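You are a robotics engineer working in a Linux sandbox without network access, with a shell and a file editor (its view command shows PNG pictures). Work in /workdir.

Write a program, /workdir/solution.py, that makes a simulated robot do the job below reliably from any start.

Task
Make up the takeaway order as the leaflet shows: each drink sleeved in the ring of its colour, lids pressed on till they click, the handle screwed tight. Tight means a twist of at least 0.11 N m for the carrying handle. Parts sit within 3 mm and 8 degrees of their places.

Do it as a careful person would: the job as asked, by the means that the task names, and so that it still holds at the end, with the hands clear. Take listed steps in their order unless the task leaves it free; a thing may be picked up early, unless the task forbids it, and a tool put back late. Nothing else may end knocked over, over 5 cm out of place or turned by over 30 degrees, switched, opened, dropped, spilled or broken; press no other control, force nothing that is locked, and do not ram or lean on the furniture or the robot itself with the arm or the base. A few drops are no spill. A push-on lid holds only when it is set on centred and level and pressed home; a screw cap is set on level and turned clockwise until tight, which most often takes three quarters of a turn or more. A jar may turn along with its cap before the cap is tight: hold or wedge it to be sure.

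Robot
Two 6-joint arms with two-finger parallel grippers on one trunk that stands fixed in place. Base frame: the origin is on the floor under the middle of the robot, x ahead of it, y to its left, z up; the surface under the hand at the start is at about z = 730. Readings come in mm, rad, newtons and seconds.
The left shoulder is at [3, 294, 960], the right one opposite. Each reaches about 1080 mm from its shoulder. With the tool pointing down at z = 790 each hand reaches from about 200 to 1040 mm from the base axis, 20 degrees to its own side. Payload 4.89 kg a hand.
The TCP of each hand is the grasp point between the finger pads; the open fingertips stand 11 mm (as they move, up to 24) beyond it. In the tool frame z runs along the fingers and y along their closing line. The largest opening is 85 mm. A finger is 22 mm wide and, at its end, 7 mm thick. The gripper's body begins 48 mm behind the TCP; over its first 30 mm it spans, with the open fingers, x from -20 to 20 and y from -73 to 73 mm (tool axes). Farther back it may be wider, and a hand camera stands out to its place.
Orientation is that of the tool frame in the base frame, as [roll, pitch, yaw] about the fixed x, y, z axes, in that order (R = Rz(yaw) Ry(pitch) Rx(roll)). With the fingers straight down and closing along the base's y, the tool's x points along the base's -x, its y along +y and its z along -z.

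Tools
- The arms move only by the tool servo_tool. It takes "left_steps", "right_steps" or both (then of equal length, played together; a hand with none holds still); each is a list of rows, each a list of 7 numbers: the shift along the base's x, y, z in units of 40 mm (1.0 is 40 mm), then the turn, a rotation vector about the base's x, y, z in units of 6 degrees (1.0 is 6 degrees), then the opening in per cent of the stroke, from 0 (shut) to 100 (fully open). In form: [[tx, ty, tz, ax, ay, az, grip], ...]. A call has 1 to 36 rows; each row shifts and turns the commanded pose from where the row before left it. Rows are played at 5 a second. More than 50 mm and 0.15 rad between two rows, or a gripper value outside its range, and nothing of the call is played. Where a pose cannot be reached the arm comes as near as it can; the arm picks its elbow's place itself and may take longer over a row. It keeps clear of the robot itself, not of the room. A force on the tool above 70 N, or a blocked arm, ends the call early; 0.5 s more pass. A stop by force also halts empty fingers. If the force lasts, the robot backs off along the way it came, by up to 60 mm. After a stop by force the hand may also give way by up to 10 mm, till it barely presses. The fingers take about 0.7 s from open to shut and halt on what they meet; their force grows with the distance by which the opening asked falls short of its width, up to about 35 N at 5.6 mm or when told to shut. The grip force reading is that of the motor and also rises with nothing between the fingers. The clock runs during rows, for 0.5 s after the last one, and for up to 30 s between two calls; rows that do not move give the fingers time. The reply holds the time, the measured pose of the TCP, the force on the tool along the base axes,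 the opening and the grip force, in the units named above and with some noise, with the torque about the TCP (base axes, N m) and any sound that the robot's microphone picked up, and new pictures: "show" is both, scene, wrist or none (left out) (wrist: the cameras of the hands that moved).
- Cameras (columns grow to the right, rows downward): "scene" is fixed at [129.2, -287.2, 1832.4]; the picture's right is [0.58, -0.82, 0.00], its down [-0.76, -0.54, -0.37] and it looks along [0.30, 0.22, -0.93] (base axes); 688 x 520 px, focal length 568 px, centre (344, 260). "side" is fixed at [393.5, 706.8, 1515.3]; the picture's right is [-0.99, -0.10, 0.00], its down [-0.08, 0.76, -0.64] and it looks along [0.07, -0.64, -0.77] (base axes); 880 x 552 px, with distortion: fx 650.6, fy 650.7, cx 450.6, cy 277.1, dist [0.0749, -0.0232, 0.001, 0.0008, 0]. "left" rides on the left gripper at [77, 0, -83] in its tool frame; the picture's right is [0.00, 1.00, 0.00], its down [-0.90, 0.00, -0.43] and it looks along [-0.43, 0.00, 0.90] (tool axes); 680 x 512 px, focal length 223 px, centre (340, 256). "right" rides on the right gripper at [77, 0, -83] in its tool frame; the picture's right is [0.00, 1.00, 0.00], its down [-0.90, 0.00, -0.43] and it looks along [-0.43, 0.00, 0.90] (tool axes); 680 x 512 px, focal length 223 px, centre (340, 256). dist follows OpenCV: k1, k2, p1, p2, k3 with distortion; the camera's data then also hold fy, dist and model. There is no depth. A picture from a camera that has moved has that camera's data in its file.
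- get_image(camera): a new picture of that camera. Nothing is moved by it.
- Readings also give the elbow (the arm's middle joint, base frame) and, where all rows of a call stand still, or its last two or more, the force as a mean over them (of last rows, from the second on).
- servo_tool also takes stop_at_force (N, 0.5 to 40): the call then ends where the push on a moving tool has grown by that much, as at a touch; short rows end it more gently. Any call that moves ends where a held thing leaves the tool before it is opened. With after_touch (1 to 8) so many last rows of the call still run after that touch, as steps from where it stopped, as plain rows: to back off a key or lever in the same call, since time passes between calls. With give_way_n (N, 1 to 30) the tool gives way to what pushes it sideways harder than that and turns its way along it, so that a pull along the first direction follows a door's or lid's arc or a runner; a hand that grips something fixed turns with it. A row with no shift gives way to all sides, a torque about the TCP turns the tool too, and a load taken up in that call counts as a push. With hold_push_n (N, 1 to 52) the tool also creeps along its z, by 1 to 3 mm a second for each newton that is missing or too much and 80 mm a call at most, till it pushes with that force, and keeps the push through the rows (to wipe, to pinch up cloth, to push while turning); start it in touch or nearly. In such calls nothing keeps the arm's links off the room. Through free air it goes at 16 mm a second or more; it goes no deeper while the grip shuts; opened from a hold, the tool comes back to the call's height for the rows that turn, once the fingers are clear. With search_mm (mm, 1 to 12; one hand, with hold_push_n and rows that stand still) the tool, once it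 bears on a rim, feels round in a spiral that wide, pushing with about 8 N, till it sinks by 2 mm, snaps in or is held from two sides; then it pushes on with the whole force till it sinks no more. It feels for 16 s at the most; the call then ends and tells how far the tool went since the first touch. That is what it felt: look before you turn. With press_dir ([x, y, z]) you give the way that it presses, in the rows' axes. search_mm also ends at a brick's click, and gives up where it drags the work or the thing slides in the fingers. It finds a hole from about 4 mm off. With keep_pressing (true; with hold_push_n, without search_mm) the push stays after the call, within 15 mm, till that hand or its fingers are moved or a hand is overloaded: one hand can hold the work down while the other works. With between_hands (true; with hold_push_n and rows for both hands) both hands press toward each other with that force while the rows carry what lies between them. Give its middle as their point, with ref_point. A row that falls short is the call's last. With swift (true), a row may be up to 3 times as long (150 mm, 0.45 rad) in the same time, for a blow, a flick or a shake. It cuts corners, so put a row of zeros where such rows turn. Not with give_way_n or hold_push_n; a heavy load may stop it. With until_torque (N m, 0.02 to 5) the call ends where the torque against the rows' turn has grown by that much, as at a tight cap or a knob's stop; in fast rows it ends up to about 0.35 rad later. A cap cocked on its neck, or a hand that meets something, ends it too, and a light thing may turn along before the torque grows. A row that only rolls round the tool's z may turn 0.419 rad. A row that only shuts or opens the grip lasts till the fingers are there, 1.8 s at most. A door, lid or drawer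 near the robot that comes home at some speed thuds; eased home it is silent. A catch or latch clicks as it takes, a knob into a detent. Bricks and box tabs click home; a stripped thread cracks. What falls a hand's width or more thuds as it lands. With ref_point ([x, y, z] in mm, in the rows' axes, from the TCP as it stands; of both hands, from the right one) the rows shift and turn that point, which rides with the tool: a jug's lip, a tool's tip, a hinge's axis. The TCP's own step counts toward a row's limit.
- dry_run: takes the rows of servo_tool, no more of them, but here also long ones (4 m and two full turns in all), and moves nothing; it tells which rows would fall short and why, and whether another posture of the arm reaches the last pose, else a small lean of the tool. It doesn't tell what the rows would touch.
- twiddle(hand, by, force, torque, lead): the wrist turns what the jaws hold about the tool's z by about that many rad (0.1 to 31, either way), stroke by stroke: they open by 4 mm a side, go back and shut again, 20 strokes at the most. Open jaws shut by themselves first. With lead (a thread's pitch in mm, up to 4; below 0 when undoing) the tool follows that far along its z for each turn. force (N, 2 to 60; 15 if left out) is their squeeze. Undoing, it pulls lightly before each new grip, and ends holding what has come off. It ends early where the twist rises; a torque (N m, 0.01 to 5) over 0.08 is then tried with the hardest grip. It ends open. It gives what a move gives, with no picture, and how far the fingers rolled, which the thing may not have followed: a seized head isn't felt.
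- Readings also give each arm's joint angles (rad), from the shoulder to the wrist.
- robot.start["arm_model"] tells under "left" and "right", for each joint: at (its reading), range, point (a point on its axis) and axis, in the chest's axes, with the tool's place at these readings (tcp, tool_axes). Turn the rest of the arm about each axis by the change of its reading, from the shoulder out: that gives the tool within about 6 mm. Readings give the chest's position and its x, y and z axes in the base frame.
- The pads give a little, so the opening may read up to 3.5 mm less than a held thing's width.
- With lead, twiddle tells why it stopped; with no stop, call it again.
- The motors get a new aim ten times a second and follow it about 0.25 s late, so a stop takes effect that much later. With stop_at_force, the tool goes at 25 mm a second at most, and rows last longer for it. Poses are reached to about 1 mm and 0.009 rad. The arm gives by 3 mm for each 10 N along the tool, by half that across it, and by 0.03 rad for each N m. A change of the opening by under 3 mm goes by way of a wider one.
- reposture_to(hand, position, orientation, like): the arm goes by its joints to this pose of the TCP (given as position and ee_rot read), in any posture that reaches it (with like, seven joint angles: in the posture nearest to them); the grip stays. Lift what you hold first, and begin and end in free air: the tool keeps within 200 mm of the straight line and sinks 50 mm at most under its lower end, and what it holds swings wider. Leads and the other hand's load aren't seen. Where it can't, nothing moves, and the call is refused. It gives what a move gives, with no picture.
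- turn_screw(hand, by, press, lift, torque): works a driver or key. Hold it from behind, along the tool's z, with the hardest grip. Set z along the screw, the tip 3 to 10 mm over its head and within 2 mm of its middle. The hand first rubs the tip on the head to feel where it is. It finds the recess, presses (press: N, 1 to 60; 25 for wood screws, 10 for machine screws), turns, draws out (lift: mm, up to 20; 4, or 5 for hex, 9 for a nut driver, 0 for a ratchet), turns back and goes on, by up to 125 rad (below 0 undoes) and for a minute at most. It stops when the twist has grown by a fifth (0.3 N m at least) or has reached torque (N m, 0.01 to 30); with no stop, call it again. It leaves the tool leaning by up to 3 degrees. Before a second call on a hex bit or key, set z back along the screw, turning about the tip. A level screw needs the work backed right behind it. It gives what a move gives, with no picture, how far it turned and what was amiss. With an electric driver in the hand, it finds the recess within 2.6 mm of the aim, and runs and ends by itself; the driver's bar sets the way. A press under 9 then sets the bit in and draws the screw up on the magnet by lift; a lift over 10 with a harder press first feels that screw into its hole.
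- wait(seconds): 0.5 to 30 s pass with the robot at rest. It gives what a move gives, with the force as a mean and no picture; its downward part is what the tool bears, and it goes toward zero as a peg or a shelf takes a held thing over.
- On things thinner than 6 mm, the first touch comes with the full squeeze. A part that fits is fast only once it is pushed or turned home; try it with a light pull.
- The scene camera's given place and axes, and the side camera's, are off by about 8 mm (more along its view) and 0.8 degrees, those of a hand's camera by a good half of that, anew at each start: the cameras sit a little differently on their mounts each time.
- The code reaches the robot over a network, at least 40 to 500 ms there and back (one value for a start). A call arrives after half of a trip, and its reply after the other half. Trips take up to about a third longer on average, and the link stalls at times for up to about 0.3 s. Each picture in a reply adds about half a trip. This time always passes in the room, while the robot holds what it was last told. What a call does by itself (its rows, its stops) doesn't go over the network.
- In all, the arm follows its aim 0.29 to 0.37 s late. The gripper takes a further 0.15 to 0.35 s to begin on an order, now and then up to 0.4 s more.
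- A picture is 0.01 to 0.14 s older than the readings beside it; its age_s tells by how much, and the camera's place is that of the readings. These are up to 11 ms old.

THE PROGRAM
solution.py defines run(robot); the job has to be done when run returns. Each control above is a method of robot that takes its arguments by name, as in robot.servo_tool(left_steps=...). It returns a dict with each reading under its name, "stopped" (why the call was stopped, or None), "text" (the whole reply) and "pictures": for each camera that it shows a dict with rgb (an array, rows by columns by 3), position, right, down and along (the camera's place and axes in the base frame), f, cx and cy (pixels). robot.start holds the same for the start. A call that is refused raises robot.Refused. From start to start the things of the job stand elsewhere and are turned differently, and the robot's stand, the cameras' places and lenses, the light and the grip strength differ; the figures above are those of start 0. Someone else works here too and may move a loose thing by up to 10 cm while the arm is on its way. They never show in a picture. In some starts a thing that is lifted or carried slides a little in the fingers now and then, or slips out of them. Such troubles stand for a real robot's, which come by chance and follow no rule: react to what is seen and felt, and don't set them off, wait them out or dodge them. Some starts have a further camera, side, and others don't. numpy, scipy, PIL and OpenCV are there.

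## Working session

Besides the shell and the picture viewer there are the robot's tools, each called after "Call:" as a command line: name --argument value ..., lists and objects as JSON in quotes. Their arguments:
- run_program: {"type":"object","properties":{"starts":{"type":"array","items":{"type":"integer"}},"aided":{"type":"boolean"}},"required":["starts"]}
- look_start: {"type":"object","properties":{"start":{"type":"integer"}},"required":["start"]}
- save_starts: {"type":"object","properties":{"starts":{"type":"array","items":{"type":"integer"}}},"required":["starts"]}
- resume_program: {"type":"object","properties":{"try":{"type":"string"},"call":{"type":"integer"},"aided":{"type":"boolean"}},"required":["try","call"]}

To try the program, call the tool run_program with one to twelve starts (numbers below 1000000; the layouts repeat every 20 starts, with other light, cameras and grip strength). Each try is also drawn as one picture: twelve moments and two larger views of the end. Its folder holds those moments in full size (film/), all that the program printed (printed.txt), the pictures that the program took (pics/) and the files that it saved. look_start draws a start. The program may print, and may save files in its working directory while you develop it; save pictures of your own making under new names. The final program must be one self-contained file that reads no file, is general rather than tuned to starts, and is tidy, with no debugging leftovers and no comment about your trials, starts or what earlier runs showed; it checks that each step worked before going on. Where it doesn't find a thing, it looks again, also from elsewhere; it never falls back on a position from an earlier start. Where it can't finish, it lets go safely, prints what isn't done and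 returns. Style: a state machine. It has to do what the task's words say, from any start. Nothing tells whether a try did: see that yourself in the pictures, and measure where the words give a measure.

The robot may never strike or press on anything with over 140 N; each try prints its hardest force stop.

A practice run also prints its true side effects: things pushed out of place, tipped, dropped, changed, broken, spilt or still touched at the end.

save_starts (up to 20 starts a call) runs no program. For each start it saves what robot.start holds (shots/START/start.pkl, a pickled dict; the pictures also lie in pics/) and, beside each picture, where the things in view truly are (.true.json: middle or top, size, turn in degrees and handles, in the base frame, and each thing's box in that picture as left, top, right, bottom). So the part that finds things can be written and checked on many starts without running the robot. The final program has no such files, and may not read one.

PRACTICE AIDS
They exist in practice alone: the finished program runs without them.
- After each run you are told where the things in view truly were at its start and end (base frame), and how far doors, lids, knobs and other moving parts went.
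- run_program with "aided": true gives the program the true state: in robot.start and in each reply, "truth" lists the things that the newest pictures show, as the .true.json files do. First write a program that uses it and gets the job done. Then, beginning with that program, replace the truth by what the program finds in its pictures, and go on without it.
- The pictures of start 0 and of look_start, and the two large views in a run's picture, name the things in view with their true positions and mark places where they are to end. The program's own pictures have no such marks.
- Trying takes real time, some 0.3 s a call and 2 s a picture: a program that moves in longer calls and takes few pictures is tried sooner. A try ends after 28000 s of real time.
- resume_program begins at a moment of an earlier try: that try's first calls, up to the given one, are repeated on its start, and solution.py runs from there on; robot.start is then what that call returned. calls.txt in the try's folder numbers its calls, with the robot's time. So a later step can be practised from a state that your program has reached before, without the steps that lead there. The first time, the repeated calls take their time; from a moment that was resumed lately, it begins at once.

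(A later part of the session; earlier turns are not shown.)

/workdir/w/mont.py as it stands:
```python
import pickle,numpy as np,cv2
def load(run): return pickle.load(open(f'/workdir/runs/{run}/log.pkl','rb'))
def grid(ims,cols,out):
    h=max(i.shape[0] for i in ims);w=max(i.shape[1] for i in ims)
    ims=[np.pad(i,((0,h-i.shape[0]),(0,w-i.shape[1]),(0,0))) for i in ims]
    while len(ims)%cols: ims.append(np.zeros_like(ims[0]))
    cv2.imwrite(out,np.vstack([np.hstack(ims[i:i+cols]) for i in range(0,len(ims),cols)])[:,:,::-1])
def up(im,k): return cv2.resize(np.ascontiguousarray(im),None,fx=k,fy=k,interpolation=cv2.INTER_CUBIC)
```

```bash
cd /workdir; cat src/60_job.py; cat w/dbg.py; cat w/dev.py; cat w/v1.py; cat w/ed.py
```

```text
# ---------------------------------------------------------------------------------------------------------------------
# The job
# ---------------------------------------------------------------------------------------------------------------------

OVERHEAD = TABLE + 300.0
SURVEY_STOPS = [(460.0, 150.0), (660.0, 150.0), (850.0, 150.0), (850.0, -150.0), (660.0, -150.0), (460.0, -150.0)]
SURVEY_VARIANTS = [(0.0, 0.0), (-60.0, 25.0), (-30.0, -25.0)]  # shift along x, yaw
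NUDGES = [(0.0, 0.0), (0.0, 0.0), (1.5, 0.0), (-1.5, 0.0), (0.0, 1.2), (0.0, -1.2), (3.0, 0.0), (-3.0, 0.0)]
TIGHT_TORQUE = 0.15  # N m; 0.11 is asked for
MOST_TROUBLES = 7  # in a row


class Job:
    """The state machine.  Each state is a method that returns the next state; a Trouble leads to recover."""

    def __init__(self, robot):
        self.arms = [Arm(robot, "left"), Arm(robot, "right")]
        self.scene = Scene()
        self.views = []
        self.surveys = self.troubles = 0
        self.calibrated = False
        self.move = self.grasp = self.held = None

    def run(self):
        state = self.survey
        while state:
            try:
                state = state()
            except Trouble as trouble:
                print(f"In {state.__name__}: {trouble}")
                self.troubles += 1
                state = self.recover if self.troubles <= MOST_TROUBLES else self.finish

    # Looking round ---------------------------------------------------------------------------------------------------

    def survey(self):
        """Take pictures of the whole table with both hands, from other places each time."""
        shift, yaw = SURVEY_VARIANTS[self.surveys % len(SURVEY_VARIANTS)]
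        self.surveys += 1
        self.views = []
        for arm in self.arms:
            arm.grip = STROKE
            self.rise(arm)
        for x, y in SURVEY_STOPS:
            stops = {arm: Pose(np.array([x + shift, y + 300.0 * arm.side, OVERHEAD]), yaw) for arm in self.arms}
            stopped = play({arm: arm.rows([stop]) for arm, stop in stops.items()})
            if stopped:
                raise Trouble(stopped)
            self.views += [arm.look() for arm in self.arms]
        return self.take_stock if self.calibrated else self.calibrate

    def calibrate(self):
        """Find each hand camera's error from close pictures of the carrier."""
        carrier = find_carrier(self.views)
        if carrier.support < CARRIER_SUPPORT / 2:
            raise Trouble("the carrier is not in sight")
        for arm in self.arms:
            self.use(arm)
            centre, close = carrier.place + 70.0 * UP, []
            arm.follow([Pose(centre, 70.0 * arm.side).at_height(OVERHEAD - 50.0)])
            for yaw in (70.0, -20.0, -110.0):
                arm.follow([Pose(centre, yaw * arm.side)], STEADY)
                close.append(arm.look())
            arm.follow([arm.pose.at_height(OVERHEAD - 50.0)])
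            arm.mount[:] = 0.0
            far = nearest([view for view in self.views if view.mount is arm.mount], carrier.place, 2)
            carrier = calibrate(calibrate(carrier, far), close + far)
            if carrier.support < CALIBRATED_SUPPORT:
                arm.mount[:] = 0.0
                raise Trouble(f"the {arm.name} camera's pictures of the carrier disagree")
        self.scene.carrier, self.calibrated = carrier, True
        return self.take_stock

    def take_stock(self):
        scene = self.scene
        if not (scene.track_carrier(self.views) or scene.track_carrier(self.views, search=True)):
            raise Trouble("the carrier is not in sight")
        leaflet = find_leaflet(self.views)
        if leaflet.support < LEAFLET_SUPPORT:
            raise Trouble("the leaflet is not in sight")
        scene.leaflet = leaflet
        scene.take_stock(self.views)
        if scene.missing():
            raise Trouble(f"not in sight: {', '.join(scene.missing())}")
        return self.choose

    # Taking a part ---------------------------------------------------------------------------------------------------

    def choose(self):
        if not self.scene.open_berths():
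            return self.inspect
        self.move = next_move(self.scene, self.arms, self.arm)
        self.use(self.move.arm)
        return self.approach

    def approach(self):
        """Go over the part and see that it still is where it was."""
        arm, scene, part = self.arm, self.scene, self.move.part
        grasp = best_grasp(scene, arm, part)
        arm.grip = PARTS[part.kind].width + APPROACH_GAP
        hover = grasp.at_height(max(grasp.place[2] + 45.0, TABLE + 100.0))
        views = []
        if part.kind == "biscuit":  # From the pose in which it is taken it is only seen edge-on.
            askew = hover.yaw + math.copysign(65.0, arm.heading(part.place) - hover.yaw)
            self.travel(cruising(hover._replace(yaw=askew), None, scene.skyline()))
            views.append(arm.look())
        self.travel(hover)
        seen = fit(part, views + [arm.look()], 8.0, others=scene.around(part))
        if seen.support < CLOSE_SUPPORT:
            raise Trouble(f"the {part.kind} is not where it was")
        scene.replace(part, seen)
        self.move = self.move._replace(part=seen)
        if flat_distance(seen.place, part.place) > 4.0:
            return self.approach
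        self.grasp = holding(gripped(part.kind, grasp.pitch), seen.place, grasp.yaw + wrap(seen.yaw - part.yaw))
        return self.take

    def take(self):
        arm, part, grasp = self.arm, self.move.part, self.grasp
        width = PARTS[part.kind].width
        if part.kind == "lid":  # It is held by its dome, with the fingertips on its shoulder to press it home.
            arm.set_grip(width + 4.0)
            arm.follow([grasp.shifted(13.0 * UP)], GENTLE, stop_at_force=5.0)
            arm.trim(grasp.shifted(13.0 * UP))
            arm.sink(18.0, force=2.5)
            if arm.place[2] > grasp.place[2] + 5.0:
                raise Trouble("the fingers met the lid's top")
        else:
            arm.follow([grasp], GENTLE, stop_at_force=5.0)
            arm.trim(grasp, tolerance=0.7)
        arm.set_grip(width - SQUEEZE)
        if abs(arm.opening - width) > 3.0:
            raise Trouble(f"the fingers missed the {part.kind}")
        self.held = gripped(part.kind, arm.pose.pitch)
        self.held.place = part.into(arm).place * [1, 0, 1]
        self.held.colour = part.colour
        self.scene.replace(part, None)
        arm.heard = ""
        if part.kind in FASTENED and self.scene.sits(self.move.berth, part, slack=4.0):
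            return self.press if part.kind == "lid" else self.screw
        arm.follow([grasp.shifted(30.0 * UP)], GENTLE)
        return self.set_down if self.move.stopover else self.carry

    def set_down(self):
        self.put_down(self.move.stopover)
        return self.choose

    # Putting it in ---------------------------------------------------------------------------------------------------

    def carry(self):
        """Bring the part over its berth and see that the carrier still is where it was."""
        arm, scene = self.arm, self.scene
        goal = scene.goal(self.move.berth)
        pose = best_pose(scene, arm, self.held, goal, RELEASE_GAP)
        if pose is None:
            raise Trouble("the carrier is out of this arm's reach")
        self.travel(cruising(pose, self.held, scene.skyline()))
        view = arm.look()
        if not scene.track_carrier([view], screen=self.held.out_of(arm)):
            raise Trouble("the carrier is not where it was")
        self.check_hold(view)
        return self.insert

    def insert(self):
        """Lower the part into its berth; where it lands on the rim, look again and then try beside."""
        arm, scene, berth = self.arm, self.scene, self.move.berth
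        yaw, drop = arm.pose.yaw, PARTS[berth.kind].entry - PARTS[berth.kind].seat
        for nudge in NUDGES:
            arm.follow([holding(self.held, scene.goal(berth).place + (drop + 14.0) * UP, yaw)], STEADY)
            view = arm.look()
            scene.track_carrier([view], screen=self.held.out_of(arm))
            self.check_hold(view)
            goal = scene.goal(berth).place
            above = holding(self.held, goal + turn("z", yaw) @ [*nudge, drop + 3.0], yaw)
            arm.follow([above], GENTLE)
            arm.trim(above, self.held.place)
            arm.sink(drop + 9.0)
            if self.held.out_of(arm).place[2] < goal[2] + 3.5:
                return {"lid": self.press, "handle": self.screw}.get(berth.kind, self.release)
        raise Trouble(f"the {berth.kind} does not go in")

    def press(self):
        arm = self.arm
        for _ in range(2):
            arm.sink(8.0, force=12.0)
            if "snap" in arm.heard or "click" in arm.heard:
                self.move.berth.fastened = True
                return self.release
        raise Trouble("the lid did not click")

    def screw(self):
        """Turn the handle clockwise, stroke by stroke, till it is snug, and then on till the twist shows it tight."""
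        arm, scene = self.arm, self.scene
        handle, self.held = self.held.out_of(arm), None
        scene.replace(None, handle)
        heading = arm.heading(handle.place)
        arm.set_grip(0.0)
        snug = False
        for _ in range(8):
            if snug:
                if arm.twist(handle.place, -30.0, 1.0, 2 * TIGHT_TORQUE) or arm.torque() > TIGHT_TORQUE:
                    self.move.berth.fastened = True
                    return self.release
                snug = False
            else:
                stroke = heading - YAW_RANGE - arm.pose.yaw
                snug = arm.twist(handle.place, stroke, 6.0, TIGHT_TORQUE, hold_push_n=4.0) or arm.torque() > TIGHT_TORQUE
            arm.set_grip(arm.opening + RELEASE_GAP)
            if not scene.track_carrier([arm.look()]):
                raise Trouble("the carrier has moved")
            fresh = holding(gripped("handle"), scene.carrier.place + STUD_SEAT * UP, heading + YAW_RANGE * (not snug))
            arm.follow([fresh._replace(yaw=arm.pose.yaw), fresh])
            arm.trim(fresh, tolerance=0.6)
            arm.set_grip(0.0)
        raise Trouble("the handle does not get tight")

    def release(self):
        self.let_go()
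        return self.verify

    def verify(self):
        """See that the part sits in its berth, if need be from a second place."""
        arm, scene, berth = self.arm, self.scene, self.move.berth
        views = []
        for _ in range(2):
            views.append(arm.look())
            part = scene.sight(berth, views)
            if scene.sits(berth, part):
                scene.settle(berth, part)
                self.troubles = 0
                return self.choose
            arm.follow([cruising(arm.pose, None, scene.skyline() + 40.0)], STEADY)
        raise Trouble(f"the {berth.kind} does not sit in its place")

    # Ending ----------------------------------------------------------------------------------------------------------

    def inspect(self):
        """Look at the finished order from all sides; a part that has left its place is done again."""
        arm, scene = self.arm, self.scene
        views = []
        for swing in (-100.0, 0.0, 100.0):
            self.travel(Pose(scene.carrier.place + 200.0 * UP, arm.heading(scene.carrier.place) + swing))
            views.append(arm.look())
        scene.track_carrier(views)
        for berth in scene.berths:
            if berth.kind not in ("sleeve", "cup") and not scene.sits(berth, scene.sight(berth, views)):
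                berth.part, berth.fastened = None, False
                raise Trouble(f"a {berth.kind} has left its place")
        return self.finish

    def recover(self):
        """Put down what is still in the hand, and look at everything anew."""
        arm, scene = self.arm, self.scene
        if self.held and arm.opening > arm.grip + 2.5:
            part = self.move.part
            arm.follow([cruising(arm.pose, self.held, scene.skyline())], GENTLE)
            self.put_down(part if scene.on_open_table(part.place) else resting_place(scene, [arm], part))
        elif arm.grip < STROKE:
            self.let_go()
        for arm in self.arms:
            self.park(arm)
        return self.survey

    def finish(self):
        """Leave both hands empty and clear, and report."""
        for way_out in (self.recover, self.abandon):
            try:
                way_out()
                break
            except Trouble as trouble:
                print(f"In finish: {trouble}")
        undone = [berth.name for berth in self.scene.open_berths()]
        print(f"Not done: {'; '.join(undone)}" if undone else "The order is made up.")

    def abandon(self):
        """Lower what is held until something bears it, and leave it there."""
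        if self.held:
            self.arm.sink(self.held.out_of(self.arm).place[2] - TABLE + 5.0)
        self.let_go()

    # Motions that the states share -----------------------------------------------------------------------------------

    def use(self, arm):
        self.arm = arm
        for other in self.arms:
            if other is not arm:
                self.park(other)

    def rise(self, arm):
        """Bring an empty hand up overhead, by way of the front of the leaflet if that is known."""
        pose, poses = arm.pose, []
        if pose.place[2] > OVERHEAD - 5.0:
            return
        if self.scene.leaflet:
            pose = pose.at_height(max(pose.place[2], cruising(pose, None, self.scene.skyline()).place[2]))
            poses = [pose, self.scene.before_leaflet(pose)]
            pose = poses[-1]
        pose = pose.at_height(OVERHEAD)
        outward = turn("z", arm.heading(pose.place))[:, 0]
        arm.follow(poses + [pose.shifted(min(0.0, arm.spare_reach(pose) - 30.0) * outward)])

    def park(self, arm):
        rest = Pose(np.array([380.0, 500.0 * arm.side, OVERHEAD]))
        if np.linalg.norm(arm.place - rest.place) > 10.0:
            self.rise(arm)
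            arm.follow([rest])

    def travel(self, goal):
        """Go up, across in front of the leaflet, and down to a pose."""
        arm, scene = self.arm, self.scene
        level = cruising(goal, self.held, scene.skyline()).place[2]
        start, end = (pose.at_height(max(level, pose.place[2])) for pose in (arm.pose, goal))
        arm.follow([start, scene.before_leaflet(start), scene.before_leaflet(end), end, goal],
                   STEADY if self.held else BRISK)

    def check_hold(self, view):
        """See whether the part has slid in the fingers, and note where it now is."""
        arm = self.arm
        if arm.opening < arm.grip + 2.5:
            raise Trouble(f"the {self.held.kind} has slipped out")
        if self.held.kind == "biscuit":
            return
        x, y, z = arm.axes.T
        expected = self.held.out_of(arm)
        seen = fit(expected, [view], 8.0, np.array([[*x, 0, 0, 0], [*z, 0, 0, 0], [*y, 0, 0, 0], [0, 0, 0, *y]]))
        slid = np.linalg.norm(seen.place - expected.place) > 2.0 or seen.axes[:, 2] @ expected.axes[:, 2] < 0.999
        if slid and seen.support > max(CLOSE_SUPPORT, fit(expected, [view], 0.0, FLAT).support + 0.08):
            self.held = seen.into(arm)
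            self.held.place[1] = 0.0

    def put_down(self, target):
        """Stand the held part as the target stands, to be taken again."""
        arm, scene = self.arm, self.scene
        pose = best_pose(scene, arm, self.held, target, RELEASE_GAP)
        if pose is None:
            raise Trouble("the free spot is out of reach")
        self.travel(cruising(pose, self.held, scene.skyline()))
        self.check_hold(arm.look())
        pose = holding(self.held, target.place + 25.0 * UP, pose.yaw)
        arm.follow([pose], GENTLE, stop_at_force=5.0)
        arm.trim(pose, self.held.place)
        arm.sink(32.0)
        if self.held.out_of(arm).place[2] > target.place[2] + 8.0:
            raise Trouble(f"the {target.kind} met something before it stood")
        scene.replace(None, target)
        self.let_go()

    def let_go(self):
        arm = self.arm
        self.held = None
        arm.set_grip(arm.opening + RELEASE_GAP)
        if arm.place[2] < TABLE + 170.0:
            arm.follow([arm.pose.shifted(45.0 * UP)], GENTLE)


def run(robot):
    Job(robot).run()


# ---- development overlay
import pickle, sys, time, traceback
np.set_printoptions(suppress=True,linewidth=200,precision=1)
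D={'n':0,'job':None,'log':[],'t':0}
def P(*a):
    with open('out.txt','a') as f: _print('[%d %.0f]'%(D['n'],D['t']),*a,file=f)
_print=print
def print(*a):
    P('PRINT',*a);_print(*[str(x)[:110] for x in a])
def T(t): return None if t is None else (t.kind,t.place.copy(),t.axes.copy(),t.colour,t.support)
def S(t): return '%s%s %s yaw %.1f tilt %.1f sup %.2f'%(t.kind,'/'+t.colour if t.colour else '',t.place,t.yaw,t.tilt,t.support)
class Rob:
    def __init__(s,r): s.r=r;s.start=r.start;s.Refused=r.Refused
    def __getattr__(s,name):
        def f(**k):
            r=getattr(s.r,name)(**k);D['n']+=1;D['t']=r.get('clock',D['t'])
            if r.get('heard'): P('   heard',r['heard'])
            if r.get('stopped'):
                h='left' if 'left_steps' in k else 'right'
                P('   stop',r['stopped'][11:85].replace('the force on the tool changed by as much as was asked','touch'),np.array(r[h+'_position']),r[h+'_contact_force'],r[h+'_moment'],r[h+'_grip_width'])
            D['log'].append(('call',D['n'],{a:b for a,b in k.items() if 'steps' not in a},{a:b for a,b in r.items() if a not in('pictures','text')}))
            return r
        return f
_vi=View.__init__
def vi(s,p,m,o): _vi(s,p,m,o);s.id=(D['n'],[a.name for a in D['job'].arms if a.mount is m][0],o);D['log'].append(('pic',s.id,{k:v for k,v in p.items() if k!='rgb'},cv2.imencode('.png',s.rgb,[cv2.IMWRITE_PNG_COMPRESSION,1])[1]))
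View.__init__=vi
_fit=fit
def fit(thing,views,span=0.0,freedom=None,others=()):
    r=_fit(thing,views,span,freedom,others);who=sys._getframe(1).f_code.co_name
    if who in('approach','check_hold','sight','track_carrier') or (who=='calibrate' and len(views)>2):
        D['log'].append(('fit',D['n'],who,[v.id for v in views],T(thing),T(r),[T(o) for o in others]))
        j=D['job'];d=r.place-thing.place
        if who=='check_hold': d=d@j.arm.axes
        if who=='sight': d=r.into(j.scene.carrier).place-j.scene.berths[int(np.argmin([flat_distance(j.scene.goal(b).place,thing.place) for b in j.scene.berths]))].spot
        P('  ',who,S(r),'d',d,'w',j.arm.opening)
    return r
def wrapstate(name):
    g=getattr(Job,name)
    def f(s):
        sc=s.scene
        D['log'].append(('state',D['n'],name,dict(mounts={a.name:a.mount.copy() for a in s.arms},carrier=T(sc.carrier),leaflet=T(sc.leaflet),loose=[T(t) for t in sc.loose],seen=[T(t) for t in sc.seen],berths=[T(b.part) for b in sc.berths],held=T(s.held),arm=s.arm.name,grips=[a.grip for a in s.arms],views=[v.id for v in s.views],
            move=s.move and (T(s.move.part),sc.berths.index(s.move.berth),T(s.move.stopover)))))
        try: r=g(s)
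        finally:
            if name=='take_stock':
                if sc.leaflet: P('   ',S(sc.leaflet))
                P('   ',' '.join('%s%s%.2f'%(t.kind[:3],t.place[:2].astype(int),t.support) for t in sc.loose))
        a=s.arm
        if name=='calibrate': P('mounts',*[np.round(a.mount,2).tolist() for a in s.arms])
        elif name=='choose' and r.__name__=='approach': P('=====',a.name,S(s.move.part),'->',s.move.berth.name,s.move.stopover and s.move.stopover.place)
        else: P(name,'done',a.place,'yaw %.0f pitch %.0f w'%a.pose[1:],a.opening,a.reply.get(a.name+'_grasp_force'),'foot %.1f'%(s.held.out_of(a).place[2]-TABLE) if s.held else '')
        return r
    f.__name__=name;setattr(Job,name,f)
for _n in 'survey calibrate take_stock choose approach take set_down carry insert press screw release verify inspect recover'.split(): wrapstate(_n)
_tq=Arm.torque
def tq(s):
    r=_tq(s);P('   torque %.3f yaw %.1f z %.1f'%(r,s.pose.yaw,s.place[2]));return r
Arm.torque=tq
_bp=best_pose
def best_pose(scene,arm,held,target,gap):
    p=_bp(scene,arm,held,target,gap)
    if p: P('   plan yaw %.0f pitch %.0f room %.1f reach %.0f'%(p.yaw,p.pitch,clearances(gripper_points(PARTS[target.kind].width+gap)@p.axes.T+p.place,(lambda d:d[np.linalg.norm(d[:,:2]-target.place[:2],axis=1)>10])(scene.obstacles(target))).min(),arm.spare_reach(p)))
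    return p
def run(robot):
    try:
        D['job']=Job(Rob(robot));D['job'].run()
    except Exception: P(traceback.format_exc());raise
    finally: pickle.dump(D['log'],open('log.pkl','wb'))
import glob,pickle,time,sys
for _f in sorted(glob.glob('/workdir/src/[0-9]*.py')): exec(compile(open(_f).read(),_f,'exec'))
import mont, geo
np.set_printoptions(suppress=True,linewidth=200,precision=2)
def draw(view,things,k=1,col=(0,255,0)):
    im=mont.up(view.rgb,k)
    for t in things:
        P=t.to_base(t.outline(view.eye)[0]);s=view.sees(P)
        for (u,v),ok in zip(view.project(P),s):
            cv2.circle(im,(int((u+.5)*k),int((v+.5)*k)),0 if k<3 else 1,col if ok else (255,0,255),-1)
    return im
def crop(view,t,k=3,r=70,things=None):
    u,v=view.project(t.to_base([0,0,t.height*.6])).astype(int);im=np.pad(draw(view,things or [t],k),((r*k,r*k),(r*k,r*k),(0,0)))
    u=np.clip(u,0,679);v=np.clip(v,0,511)
    return im[v*k:(v+2*r)*k,u*k:(u+2*r)*k]
def survey(run):
    L=mont.load(run);M={'left':np.zeros(6),'right':np.zeros(6)}
    S=[View(r['pictures'][n],M[n],85) for t,n,r in L if t=='survey']
    K={h:[View(r['pictures'][n],M[n],85) for t,n,r in L if t=='cal' and n==h] for h in M}
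    return M,S,K
import json,os
def TH(t):
    if t is None: return None
    x=Thing(*t[:3]);x.colour,x.support=t[3:5];return x
class Run:
    def __init__(s,name):
        s.dir=glob.glob(f'/workdir/runs/{name}')[-1];s.log=pickle.load(open(s.dir+'/log.pkl','rb'))
        s.states=[e for e in s.log if e[0]=='state'];s.mounts=s.states[-1][3]['mounts'];s.fits=[e for e in s.log if e[0]=='fit'];s.calls={e[1]:e for e in s.log if e[0]=='call'}
    def view(s,id):
        n=id if isinstance(id,int) else id[0];_,id,p,png=[e for e in s.log if e[0]=='pic' and e[1][0]==n][0]
        v=View(dict(p,rgb=cv2.imdecode(png,1)),s.mounts[id[1]],id[2]);v.id=id;return v
    def scene(s,n):
        d=[e for e in s.states if e[1]<=n][-1][3];sc=Scene();sc.carrier=TH(d['carrier']);sc.leaflet=TH(d['leaflet']);sc.loose=[TH(t) for t in d['loose']];sc.seen=[TH(t) for t in d['seen']]
        for b,t in zip(sc.berths,d['berths']): b.part=TH(t)
        return sc,d
def label(im,t):
    im=im.copy();cv2.putText(im,t,(3,14),0,.45,(0,255,255),1);return im
from dev import *
# usage: v1.py who kind run...
who,kind=sys.argv[1:3];ims=[]
for r in sys.argv[3:]:
    R=Run(r)
    for _,n,w,ids,a,b,o in R.fits:
        if w in who and a[0] in kind:
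            t=TH(b);ims.append(label(crop(R.view(ids[-1]),t,3,55),f'{r[-3:]} {n} {t.support:.2f}'))
mont.grid(ims[:16],4,'a.png')
def rep(f,*pairs):
    p='/workdir/src/'+f;s=open(p).read()
    for a,b in zip(pairs[::2],pairs[1::2]):
        assert s.count(a)==1,(s.count(a),a)
        s=s.replace(a,b)
    open(p,'w').write(s)
```

```bash
cd /workdir; for s in 61 63 69 70 71 78; do echo "=== $s"; grep -E "PRINT|torque|heard|sight handle" runs/012_start$s/out.txt | cut -c1-190; done
```

```text
=== 61
[180 346]    torque 0.013 yaw -123.6 z 878.5
[194 379]    torque -0.037 yaw -123.8 z 874.2
[208 413]    torque 0.013 yaw -123.7 z 874.6
[221 446]    torque 0.017 yaw -123.3 z 874.3
[228 463]    stop row 5 (right hand): the torque grew by the amount asked; the commanded pos [659.1  26.2 874.5] [0.9, -0.8, 0.8] [0.01, 0.03, -0.15] 33.7
[234 476]    stop row 12 (right hand): the torque grew by the amount asked; the commanded po [659.3  25.3 876.1] [-0.2, -0.3, 0.0] [-0.01, 0.01, 0.06] 33.7
[237 480]    sight handle [660.3  25.4 746.9] yaw -91.0 tilt 1.7 sup 0.83 d [ 0.1  1.1 16.9] w 42.5
[239 483]    sight handle [660.2  25.8 747.5] yaw -91.0 tilt 1.8 sup 0.79 d [-0.3  0.9 17.5] w 42.5
[240 484] PRINT In verify: the handle does not sit in its place
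[261 519]    sight handle [659.2  25.6 742. ] yaw -91.0 tilt 0.1 sup 0.76 d [ 0.  -0.1 12. ] w 85.2
[270 540]    stop row 2 (left hand): the torque grew by the amount asked; the commanded pose [659.4  26.1 876. ] [0.8, -1.6, 1.6] [0.01, -0.06, -0.2] 33.7
[275 547]    stop row 3 (left hand): the torque grew by the amount asked; the commanded pose [659.6  25.9 875.1] [-0.5, 1.2, 1.3] [0.01, 0.02, 0.07] 33.6
[278 551]    sight handle [658.5  26.5 744.2] yaw -91.0 tilt 0.3 sup 0.79 d [-0.7 -1.  14.2] w 41.2
[532 1023] PRINT In insert: the lid does not go in
[602 1144]    heard snap
[625 1187]    heard snap
[657 1241]    heard snap
[727 1335]    heard snap
[737 1357] PRINT In inspect: a biscuit has left its place
[764 1407] PRINT In take: stopped in row 3 (left hand): the force on the tool changed by as much as was asked; the commanded pose now lies on the row's line, as far along as the tool got
[855 1538] PRINT In insert: the biscuit does not go in
[944 1684] PRINT In insert: the biscuit does not go in
[1036 1830] PRINT In insert: the biscuit does not go in
[1094 1945]    sight handle [659.1  25.4 741.5] yaw -91.2 tilt 0.2 sup 0.81 d [ 0.2 -0.3 11.5] w 17.9
[1097 1952] PRINT The order is made up.
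=== 63
[121 210] PRINT In insert: the biscuit does not go in
[271 499]    torque 0.010 yaw -119.2 z 877.9
[283 530]    torque -0.010 yaw -119.1 z 874.1
[297 563]    torque 0.010 yaw -119.3 z 874.2
[308 593]    torque 0.000 yaw -119.3 z 874.2
[315 610]    stop row 5 (right hand): the torque grew by the amount asked; the commanded pos [556.1  33.7 874.1] [-0.7, 0.6, 0.2] [0.0, 0.01, -0.19] 33.7
[321 623]    stop row 11 (right hand): the torque grew by the amount asked; the commanded po [556.   33.6 875.4] [-0.4, 1.3, -0.9] [0.02, -0.02, -0.05] 33.6
[324 628]    sight handle [554.5  34.6 745.8] yaw -92.9 tilt 0.9 sup 0.70 d [-0.5 -1.8 15.8] w 42.0
[326 630]    sight handle [554.3  34.  746.6] yaw -92.9 tilt 0.6 sup 0.70 d [ 0.2 -1.9 16.6] w 42.0
[327 631] PRINT In verify: the handle does not sit in its place
[348 670]    sight handle [556.1  34.2 742. ] yaw -93.1 tilt 0.2 sup 0.76 d [-0.   0.2 12. ] w 85.2
[357 691]    stop row 2 (left hand): the torque grew by the amount asked; the commanded pose [555.4  34.5 875. ] [0.7, -0.3, -0.5] [0.0, -0.05, -0.18] 33.3
[363 700]    stop row 6 (left hand): the torque grew by the amount asked; the commanded pose [556.2  33.8 876.7] [1.2, 0.8, 0.4] [-0.01, 0.02, -0.15] 33.1
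[366 704]    sight handle [555.4  34.5 743. ] yaw -93.1 tilt 0.2 sup 0.87 d [-0.2 -0.5 13. ] w 41.2
[534 1037]    heard snap
[555 1076]    heard snap
[597 1140]    heard snap
[658 1220]    heard snap
[670 1244]    sight handle [555.   33.4 741.3] yaw -93.1 tilt 0.3 sup 0.59 d [ 0.8 -0.9 11.3] w 60.4
[670 1244] PRINT In inspect: a handle has left its place
[691 1280]    sight handle [555.8  34.4 741.4] yaw -93.1 tilt 0.1 sup 0.74 d [-0.1 -0.3 11.4] w 85.1
[700 1296]    stop row 2 (left hand): the torque grew by the amount asked; the commanded pose [555.3  34.7 875.4] [0.7, -1.2, 0.1] [-0.08, -0.03, -0.2] 33.6
[706 1306]    stop row 8 (left hand): the torque grew by the amount asked; the commanded pose [556.   34.5 874.6] [0.4, -1.0, -0.3] [-0.03, 0.0, 0.0] 33.7
[709 1310]    sight handle [555.2  34.6 743.1] yaw -93.1 tilt 0.3 sup 0.89 d [-0.2 -0.8 13.1] w 42.4
[715 1326]    sight handle [555.9  34.4 741.6] yaw -93.2 tilt 0.0 sup 0.85 d [ 0.  -0.1 11.6] w 42.4
[718 1332] PRINT The order is made up.
=== 69
[118 229] PRINT In take: the fingers missed the pot
[195 375]    torque -0.013 yaw -124.7 z 877.9
[205 404]    torque 0.020 yaw -124.4 z 874.2
[215 433]    torque 0.043 yaw -124.8 z 873.8
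[226 463]    torque 0.013 yaw -124.3 z 874.5
[234 480]    stop row 4 (right hand): the torque grew by the amount asked; the commanded pos [694.2  30.4 874.8] [0.9, 0.7, 0.6] [0.06, 0.01, -0.18] 33.7
[239 492]    stop row 14 (right hand): the torque grew by the amount asked; the commanded po [694.9  30.  875.3] [0.0, 1.4, 0.5] [0.04, -0.02, -0.2] 33.9
[242 496]    sight handle [694.   29.5 744.1] yaw -89.9 tilt 0.4 sup 0.89 d [ 0.3 -0.9 14.1] w 41.5
[435 889]    heard snap
[456 928]    heard snap
[481 974]    heard snap
[502 1012]    heard snap
[512 1034]    sight handle [693.8  28.8 741.9] yaw -89.9 tilt 0.4 sup 0.84 d [ 0.6 -0.7 11.9] w 61.6
[515 1042] PRINT The order is made up.
=== 70
[240 468]    torque 0.037 yaw -124.9 z 878.2
[251 500]    torque 0.003 yaw -124.8 z 874.2
[261 530]    torque 0.010 yaw -124.6 z 873.7
[272 561]    torque 0.020 yaw -124.8 z 874.2
[280 581]    stop row 4 (right hand): the torque grew by the amount asked; the commanded pos [673.2  17.5 875.3] [0.8, 1.1, 0.6] [-0.03, -0.02, -0.21] 33.5
[285 595]    stop row 13 (right hand): the torque grew by the amount asked; the commanded po [672.6  17.4 874.9] [-0.6, 0.0, 0.4] [0.0, 0.06, -0.19] 33.6
[288 599]    sight handle [671.5  17.5 745.7] yaw -88.9 tilt 0.7 sup 0.78 d [-0.8 -1.5 15.7] w 41.5
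[290 602]    sight handle [672.1  17.2 746.3] yaw -88.9 tilt 0.8 sup 0.74 d [-0.5 -0.9 16.3] w 41.5
[291 603] PRINT In verify: the handle does not sit in its place
[312 638]    sight handle [672.5  16.5 741.8] yaw -89.6 tilt 0.2 sup 0.78 d [-0.1 -0.4 11.8] w 85.3
[320 659]    stop row 2 (left hand): the torque grew by the amount asked; the commanded pose [672.9  17.2 875.5] [0.2, 0.2, 0.3] [0.04, 0.01, -0.17] 33.3
[325 668]    stop row 4 (left hand): the torque grew by the amount asked; the commanded pose [672.9  17.2 875.7] [0.6, 1.4, 0.0] [-0.01, -0.04, 0.08] 33.1
[328 672]    sight handle [671.7  17.1 744.3] yaw -89.6 tilt 0.3 sup 0.89 d [-0.8 -1.3 14.3] w 41.1
[433 890]    heard thud
[433 890] PRINT In carry: stopped in row 11 (right hand): the held thing left the tool; the commanded pose is now the measured one
[538 1109] PRINT In insert: the cup does not go in
[683 1395]    heard snap
[706 1442]    heard snap
[751 1515]    heard snap
[791 1583]    heard snap
[801 1606]    sight handle [672.   15.5 741.7] yaw -89.6 tilt 0.5 sup 0.60 d [ 0.5 -0.9 11.7] w 59.8
[804 1614] PRINT The order is made up.
=== 71
[171 337]    torque 0.020 yaw -129.1 z 883.4
[182 368]    torque 0.010 yaw -129.3 z 875.3
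[192 396]    torque 0.007 yaw -129.3 z 873.8
[206 430]    torque 0.027 yaw -128.9 z 874.1
[213 446]    stop row 5 (right hand): the torque grew by the amount asked; the commanded pos [741.6 -16.6 875.3] [0.3, 0.5, 0.4] [0.03, -0.01, -0.17] 33.6
[221 461]    stop row 12 (right hand): the torque grew by the amount asked; the commanded po [742.1 -16.9 874.3] [-0.6, 0.0, 0.5] [-0.04, 0.02, -0.04] 33.8
[224 466]    sight handle [741.7 -16.5 744. ] yaw -81.6 tilt 0.4 sup 0.81 d [-0.4 -0.2 14. ] w 42.4
[243 502] PRINT In approach: the sleeve is not where it was
[274 564]    heard thud
[274 564] PRINT In carry: stopped in row 10 (right hand): the held thing left the tool; the commanded pose is now the measured one
[375 758] PRINT In carry: stopped in row 1 (left hand): the held thing left the tool; the commanded pose is now the measured one
[502 1016]    heard snap
[529 1064]    heard snap
[562 1120]    heard snap
[578 1150]    heard thud
[578 1150] PRINT In carry: stopped in row 8 (left hand): the held thing left the tool; the commanded pose is now the measured one
[611 1211]    heard thud
[611 1211] PRINT In carry: stopped in row 4 (left hand): the held thing left the tool; the commanded pose is now the measured one
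[658 1289]    heard snap
[668 1313]    sight handle [742.5 -16.8 741.2] yaw -81.9 tilt 0.1 sup 0.65 d [-0.3 -0.  11.2] w 61.4
[671 1320] PRINT The order is made up.
=== 78
[180 351]    torque 0.017 yaw -122.9 z 877.4
[190 380]    torque 0.017 yaw -123.0 z 873.9
[201 409]    torque 0.007 yaw -123.0 z 873.6
[211 437]    torque 0.030 yaw -123.3 z 873.8
[218 454]    stop row 4 (right hand): the torque grew by the amount asked; the commanded pos [743.2  78.9 875.1] [0.9, -0.8, 0.7] [0.06, 0.0, -0.16] 33.3
[223 466]    stop row 14 (right hand): the torque grew by the amount asked; the commanded po [743.2  78.9 875.2] [1.4, 0.3, -0.6] [0.0, -0.03, -0.06] 33.6
[226 470]    sight handle [741.9  80.  744.2] yaw -92.0 tilt 0.5 sup 0.89 d [-0.6 -1.  14.2] w 41.7
[381 799]    heard thud
[381 799] PRINT In carry: stopped in row 17 (left hand): the held thing left the tool; the commanded pose is now the measured one
[455 943] PRINT In insert: the cup does not go in
[539 1098]    heard snap
[560 1136]    heard snap
[580 1174]    heard snap
[605 1219]    heard snap
[615 1240]    sight handle [742.3  79.1 742.1] yaw -92.1 tilt 0.3 sup 0.84 d [ 0.5 -0.7 12.1] w 61.1
[618 1248] PRINT The order is made up.
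```

```bash
cd /workdir; ls runs/012_start61 runs/012_start61/film; du -sh runs; df -h . | tail -1
```

```text
runs/012_start61:
calls.txt
film
film.png
log.pkl
out.txt
pics
printed.txt
solution.py

runs/012_start61/film:
00_0s.png
01_47s.png
02_106s.png
03_188s.png
04_296s.png
05_463s.png
06_677s.png
07_837s.png
08_1036s.png
09_1345s.png
10_1657s.png
11_1952s.png
1.8G	runs
/dev/vda        252G  3.2G   78G   4% /
```

```bash
cd /workdir; awk '{n=substr($1,2)+0; if(n>=455 && n<=562) print}' runs/012_start61/out.txt | cut -c1-170
```

```text
[456 909]    track_carrier carrier [659.5  25.4 730. ] yaw -91.0 tilt 0.0 sup 0.85 d [ 0.1 -0.1  0. ] w 56.9
[456 909]    check_hold cup/orange [708.1 -29.9 793.2] yaw 0.1 tilt 0.2 sup 0.91 d [-0.4 -0.2 -0.6] w 56.9
[460 918]    stop row 29 (left hand): touch; [708.3 -27.9 811.8] [0.0, 0.8, 0.6] [0.0, 0.03, 0.03] 56.9
[462 920]    track_carrier carrier [659.3  25.5 730. ] yaw -91.0 tilt 0.0 sup 0.91 d [-0.2  0.1  0. ] w 56.9
[462 920]    check_hold cup/orange [707.3 -28.3 792.8] yaw 0.1 tilt 0.2 sup 0.90 d [-0.4 -0.5 -0.3] w 56.9
[469 935]    stop row 36 (left hand): touch; [707.7 -27.1 803.9] [0.2, -0.2, 1.3] [0.02, 0.03, -0.01] 56.9
[469 935] insert done [707.7 -27.1 803.9] yaw -90 pitch -0 w 56.9 20.7 foot 7.1
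[471 938] release done [706.4 -26.8 849.7] yaw -90 pitch -0 w 65.3 0.1 
[472 939]    sight cup [707.5 -28.1 737.3] yaw -91.0 tilt 0.9 sup 0.90 d [0.7 1.1 7.3] w 65.3
[472 939] verify done [706.5 -26.7 849.6] yaw -90 pitch -0 w 65.3 0.0 
[472 939] ===== left lid [460.7 277.5 730. ] yaw 0.0 tilt 0.0 sup 0.87 -> lid at the blue ring None
[472 939]    plan yaw -1 pitch -0 room 144.2 reach 511
[474 944]    approach lid [460.6 277.5 730. ] yaw 0.0 tilt 0.0 sup 0.88 d [-0.1 -0.   0. ] w 71.4
[474 944] approach done [460.2 276.1 831. ] yaw -1 pitch -0 w 71.4 0.0 
[479 955]    stop row 17 (left hand): touch; [459.7 278.  755.6] [-0.1, -1.4, 1.0] [0.01, 0.01, 0.0] 57.1
[481 958] take done [460.7 278.  785.7] yaw -2 pitch -0 w 53.2 28.2 foot 28.9
[481 958]    plan yaw -20 pitch 0 room 18.8 reach 272
[483 964]    track_carrier carrier [659.6  25.2 730. ] yaw -91.0 tilt 0.0 sup 0.95 d [ 0.3 -0.2  0. ] w 53.2
[483 964]    check_hold lid [611.1  78.4 894.6] yaw 70.1 tilt 0.3 sup 0.85 d [ 0.3 -0.4 -0.2] w 53.2
[483 964] carry done [610.5  79.1 921.2] yaw -20 pitch 1 w 53.2 28.1 foot 164.4
[485 966]    track_carrier carrier [659.7  25.3 730. ] yaw -91.0 tilt 0.0 sup 0.95 d [0.2 0.1 0. ] w 53.2
[485 966]    check_hold lid [613.   75.4 813.6] yaw 70.2 tilt 0.1 sup 0.84 d [ 0.5 -0.4 -0.6] w 53.2
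[489 972]    stop row 8 (left hand): touch;  [612.6  77.3 829.9] [-0.3, 0.7, 0.8] [0.0, -0.04, 0.0] 53.2
[491 974]    track_carrier carrier [659.6  25.4 730. ] yaw -91.0 tilt 0.0 sup 0.94 d [-0.1  0.1  0. ] w 53.2
[491 974]    check_hold lid [612.5  75.  817.1] yaw 70.1 tilt 0.1 sup 0.86 d [ 0.5 -0.5 -0.5] w 53.2
[493 977]    stop row 6 (left hand): touch;  [612.3  77.8 829.8] [-0.4, 0.2, 0.6] [0.01, 0.01, -0.03] 53.2
[495 979]    track_carrier carrier [659.4  25.4 730. ] yaw -91.0 tilt 0.0 sup 0.93 d [-0.2  0.   0. ] w 53.2
[495 979]    check_hold lid [611.7  78.  817. ] yaw 70.1 tilt 0.1 sup 0.85 d [ 0.8 -0.3 -0.5] w 53.2
[501 986]    stop row 6 (left hand): touch;  [613.2  75.8 829.9] [0.5, -0.8, 0.5] [-0.01, -0.03, -0.01] 53.2
[503 988]    track_carrier carrier [659.6  25.5 730. ] yaw -91.0 tilt 0.0 sup 0.94 d [0.3 0.  0. ] w 53.2
[503 988]    check_hold lid [612.4  76.5 817.9] yaw 70.1 tilt 0.4 sup 0.83 d [ 0.7 -0.2 -0.2] w 53.2
[510 996]    stop row 5 (left hand): touch;  [610.6  78.3 829.5] [0.2, -0.1, 0.3] [-0.03, -0.01, 0.01] 53.2
[512 998]    track_carrier carrier [659.5  25.3 730. ] yaw -91.0 tilt 0.0 sup 0.94 d [-0.1 -0.1  0. ] w 53.2
[512 998]    check_hold lid [611.1  77.7 815.9] yaw 70.1 tilt 0.6 sup 0.86 d [ 0.4 -0.4 -0.2] w 53.2
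[514 1001]    stop row 10 (left hand): touch; [613.7  77.8 829.3] [0.9, -0.6, -0.5] [0.0, 0.02, 0.0] 53.1
[516 1003]    track_carrier carrier [659.4  25.5 730. ] yaw -91.0 tilt 0.0 sup 0.94 d [-0.1  0.2  0. ] w 53.1
[516 1003]    check_hold lid [612.5  76.6 818.6] yaw 70.1 tilt 1.1 sup 0.86 d [ 1.  -0.5 -0.4] w 53.1
[519 1008]    stop row 5 (left hand): touch;  [611.3  75.7 830.1] [1.1, 0.6, 0.7] [0.01, -0.03, -0.01] 53.1
[521 1010]    track_carrier carrier [659.7  25.2 730. ] yaw -91.0 tilt 0.0 sup 0.96 d [ 0.2 -0.3  0. ] w 53.1
[521 1010]    check_hold lid [610.8  75.2 816.3] yaw 70.2 tilt 0.8 sup 0.83 d [ 0.8 -0.5 -0.1] w 53.1
[525 1014]    stop row 6 (left hand): touch;  [616.2  75.5 829.7] [-0.8, 0.9, 0.5] [0.04, 0.0, 0.03] 53.1
[527 1016]    track_carrier carrier [659.6  25.5 730. ] yaw -91.0 tilt 0.0 sup 0.96 d [-0.1  0.3  0. ] w 53.1
[527 1016]    check_hold lid [612.1  76.7 816.8] yaw 70.1 tilt 0.9 sup 0.83 d [ 0.9 -0.3 -0.3] w 53.1
[532 1023]    stop row 7 (left hand): touch;  [609.5  78.3 830.1] [0.0, 0.0, 0.6] [-0.01, -0.01, 0.0] 53.1
[532 1023] PRINT In insert: the lid does not go in
[533 1025]    plan yaw -1 pitch 0 room 147.0 reach 514
[535 1030]    check_hold lid [458.1 281.7 892.4] yaw 88.5 tilt 0.3 sup 0.78 d [ 0.2 -0.4  0.1] w 53.1
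[538 1043]    stop row 25 (left hand): touch; [460.  276.8 757.2] [0.4, -0.2, 0.5] [0.03, -0.01, -0.03] 53.1
[542 1050] recover done [ 379.9  501.  1029.3] yaw 0 pitch -0 w 61.6 0.0 
[560 1080] survey done [ 429.6  150.3 1034.8] yaw -25 pitch -0 w 85.4 0.1 
[560 1080]    track_carrier carrier [659.5  25.6 730. ] yaw -91.0 tilt 0.0 sup 0.86 d [-0.   0.1  0. ] w 85.4
[560 1080]     leaflet [848.4  61.3 730. ] yaw 5.4 tilt 0.0 sup 0.73
[560 1080]     lid[546 515]0.89 lid[461 277]0.88 lid[ 439 -371]0.84 lid[ 694 -443]0.80
[560 1080] take_stock done [ 429.6  150.3 1034.8] yaw -25 pitch -0 w 85.4 0.1 
[561 1084] ===== left lid [461.1 277.4 730. ] yaw 0.0 tilt 0.0 sup 0.88 -> lid at the blue ring None
[561 1084]    plan yaw -1 pitch -0 room 144.1 reach 511
```

```bash
cd /workdir; awk '{n=substr($1,2)+0; if(n>=728 && n<=800) print}' runs/012_start61/out.txt | cut -c1-170
```

```text
[728 1337]    stop row 8 (right hand): touch; [706.5 -26.9 825.7] [0.3, -0.1, 0.6] [-0.02, 0.02, -0.03] 53.1
[728 1337] press done [706.5 -26.9 825.7] yaw -9 pitch 3 w 53.1 27.5 foot 70.7
[730 1340] release done [705.2 -27.7 869.7] yaw -9 pitch 3 w 61.6 0.0 
[731 1341]    sight lid [705.3 -27.  800.8] yaw -91.0 tilt 0.4 sup 0.76 d [-0.2 -1.1 70.8] w 61.6
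[731 1341] verify done [705.2 -27.8 869.6] yaw -9 pitch 3 w 61.6 0.1 
[731 1341] choose done [705.2 -27.8 869.6] yaw -9 pitch 3 w 61.6 0.1 
[737 1357]    track_carrier carrier [659.5  25.4 730. ] yaw -91.0 tilt 0.0 sup 0.82 d [ 0.1 -0.2  0. ] w 61.6
[737 1357]    sight biscuit [728.9  23.7 737. ] yaw -89.3 tilt 0.0 sup 0.67 d [ 0.4 -0.6  7. ] w 61.6
[737 1357]    sight biscuit [590.   27.5 737. ] yaw -89.7 tilt 0.0 sup 0.56 d [-0.9  0.5  7. ] w 61.6
[737 1357] PRINT In inspect: a biscuit has left its place
[740 1364] recover done [ 381.3 -499.3 1028.8] yaw 0 pitch 0 w 69.5 0.1 
[758 1391] survey done [ 459.1 -455.3 1028.9] yaw -0 pitch 0 w 85.5 0.1 
[758 1391]    track_carrier carrier [659.5  25.6 730. ] yaw -91.0 tilt 0.0 sup 0.83 d [0.  0.2 0. ] w 85.5
[758 1391]    sight biscuit [589.2  27.3 737. ] yaw -92.7 tilt 0.0 sup 0.76 d [-0.4 -0.4  7. ] w 85.5
[758 1391]     leaflet [847.5  60.9 730. ] yaw 5.7 tilt 0.0 sup 0.76
[758 1391]     bis[589  27]0.76
[758 1391] take_stock done [ 459.1 -455.3 1028.9] yaw -0 pitch 0 w 85.5 0.1 
[759 1396] ===== left biscuit [589.2  27.3 737. ] yaw -92.7 tilt 0.0 sup 0.76 -> biscuit in slot 2 None
[759 1396]    plan yaw -3 pitch -0 room -10.0 reach 267
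[763 1405]    approach biscuit [589.7  26.6 737. ] yaw -90.2 tilt 0.0 sup 0.79 d [ 0.5 -0.6  0. ] w 27.5
[763 1405] approach done [589.3  29.8 835.4] yaw -3 pitch 0 w 27.5 0.1 
[764 1407]    stop row 3 (left hand): touch;  [588.9  27.3 821.2] [-0.7, 0.7, 0.1] [0.02, -0.02, 0.01] 27.5
[764 1407] PRINT In take: stopped in row 3 (left hand): the force on the tool changed by as much as was asked; the commanded pose now lies on the row's line, as far along
[768 1416] recover done [ 379.   499.7 1031.9] yaw -0 pitch 0 w 35.4 0.0 
[786 1441] survey done [ 397.5  149.7 1031.2] yaw 25 pitch 0 w 85.3 0.0 
[786 1441]    track_carrier carrier [659.6  25.7 730. ] yaw -91.1 tilt 0.0 sup 0.82 d [0.  0.1 0. ] w 85.3
[786 1441]    sight biscuit [589.5  27.2 737. ] yaw -89.5 tilt 0.0 sup 0.77 d [-0.2 -0.1  7. ] w 85.3
[786 1441]     leaflet [848.2  59.4 730. ] yaw 5.7 tilt 0.0 sup 0.80
[786 1441]     bis[589  27]0.77
[786 1441] take_stock done [ 397.5  149.7 1031.2] yaw 25 pitch 0 w 85.3 0.0 
[787 1446] ===== left biscuit [589.5  27.2 737. ] yaw -89.5 tilt 0.0 sup 0.77 -> biscuit in slot 2 None
[787 1446]    plan yaw 0 pitch -0 room -10.0 reach 267
[791 1456]    approach biscuit [589.8  27.  737. ] yaw -89.1 tilt 0.0 sup 0.81 d [ 0.3 -0.2  0. ] w 27.6
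[791 1456] approach done [588.1  27.3 836.7] yaw 1 pitch 0 w 27.6 0.0 
```

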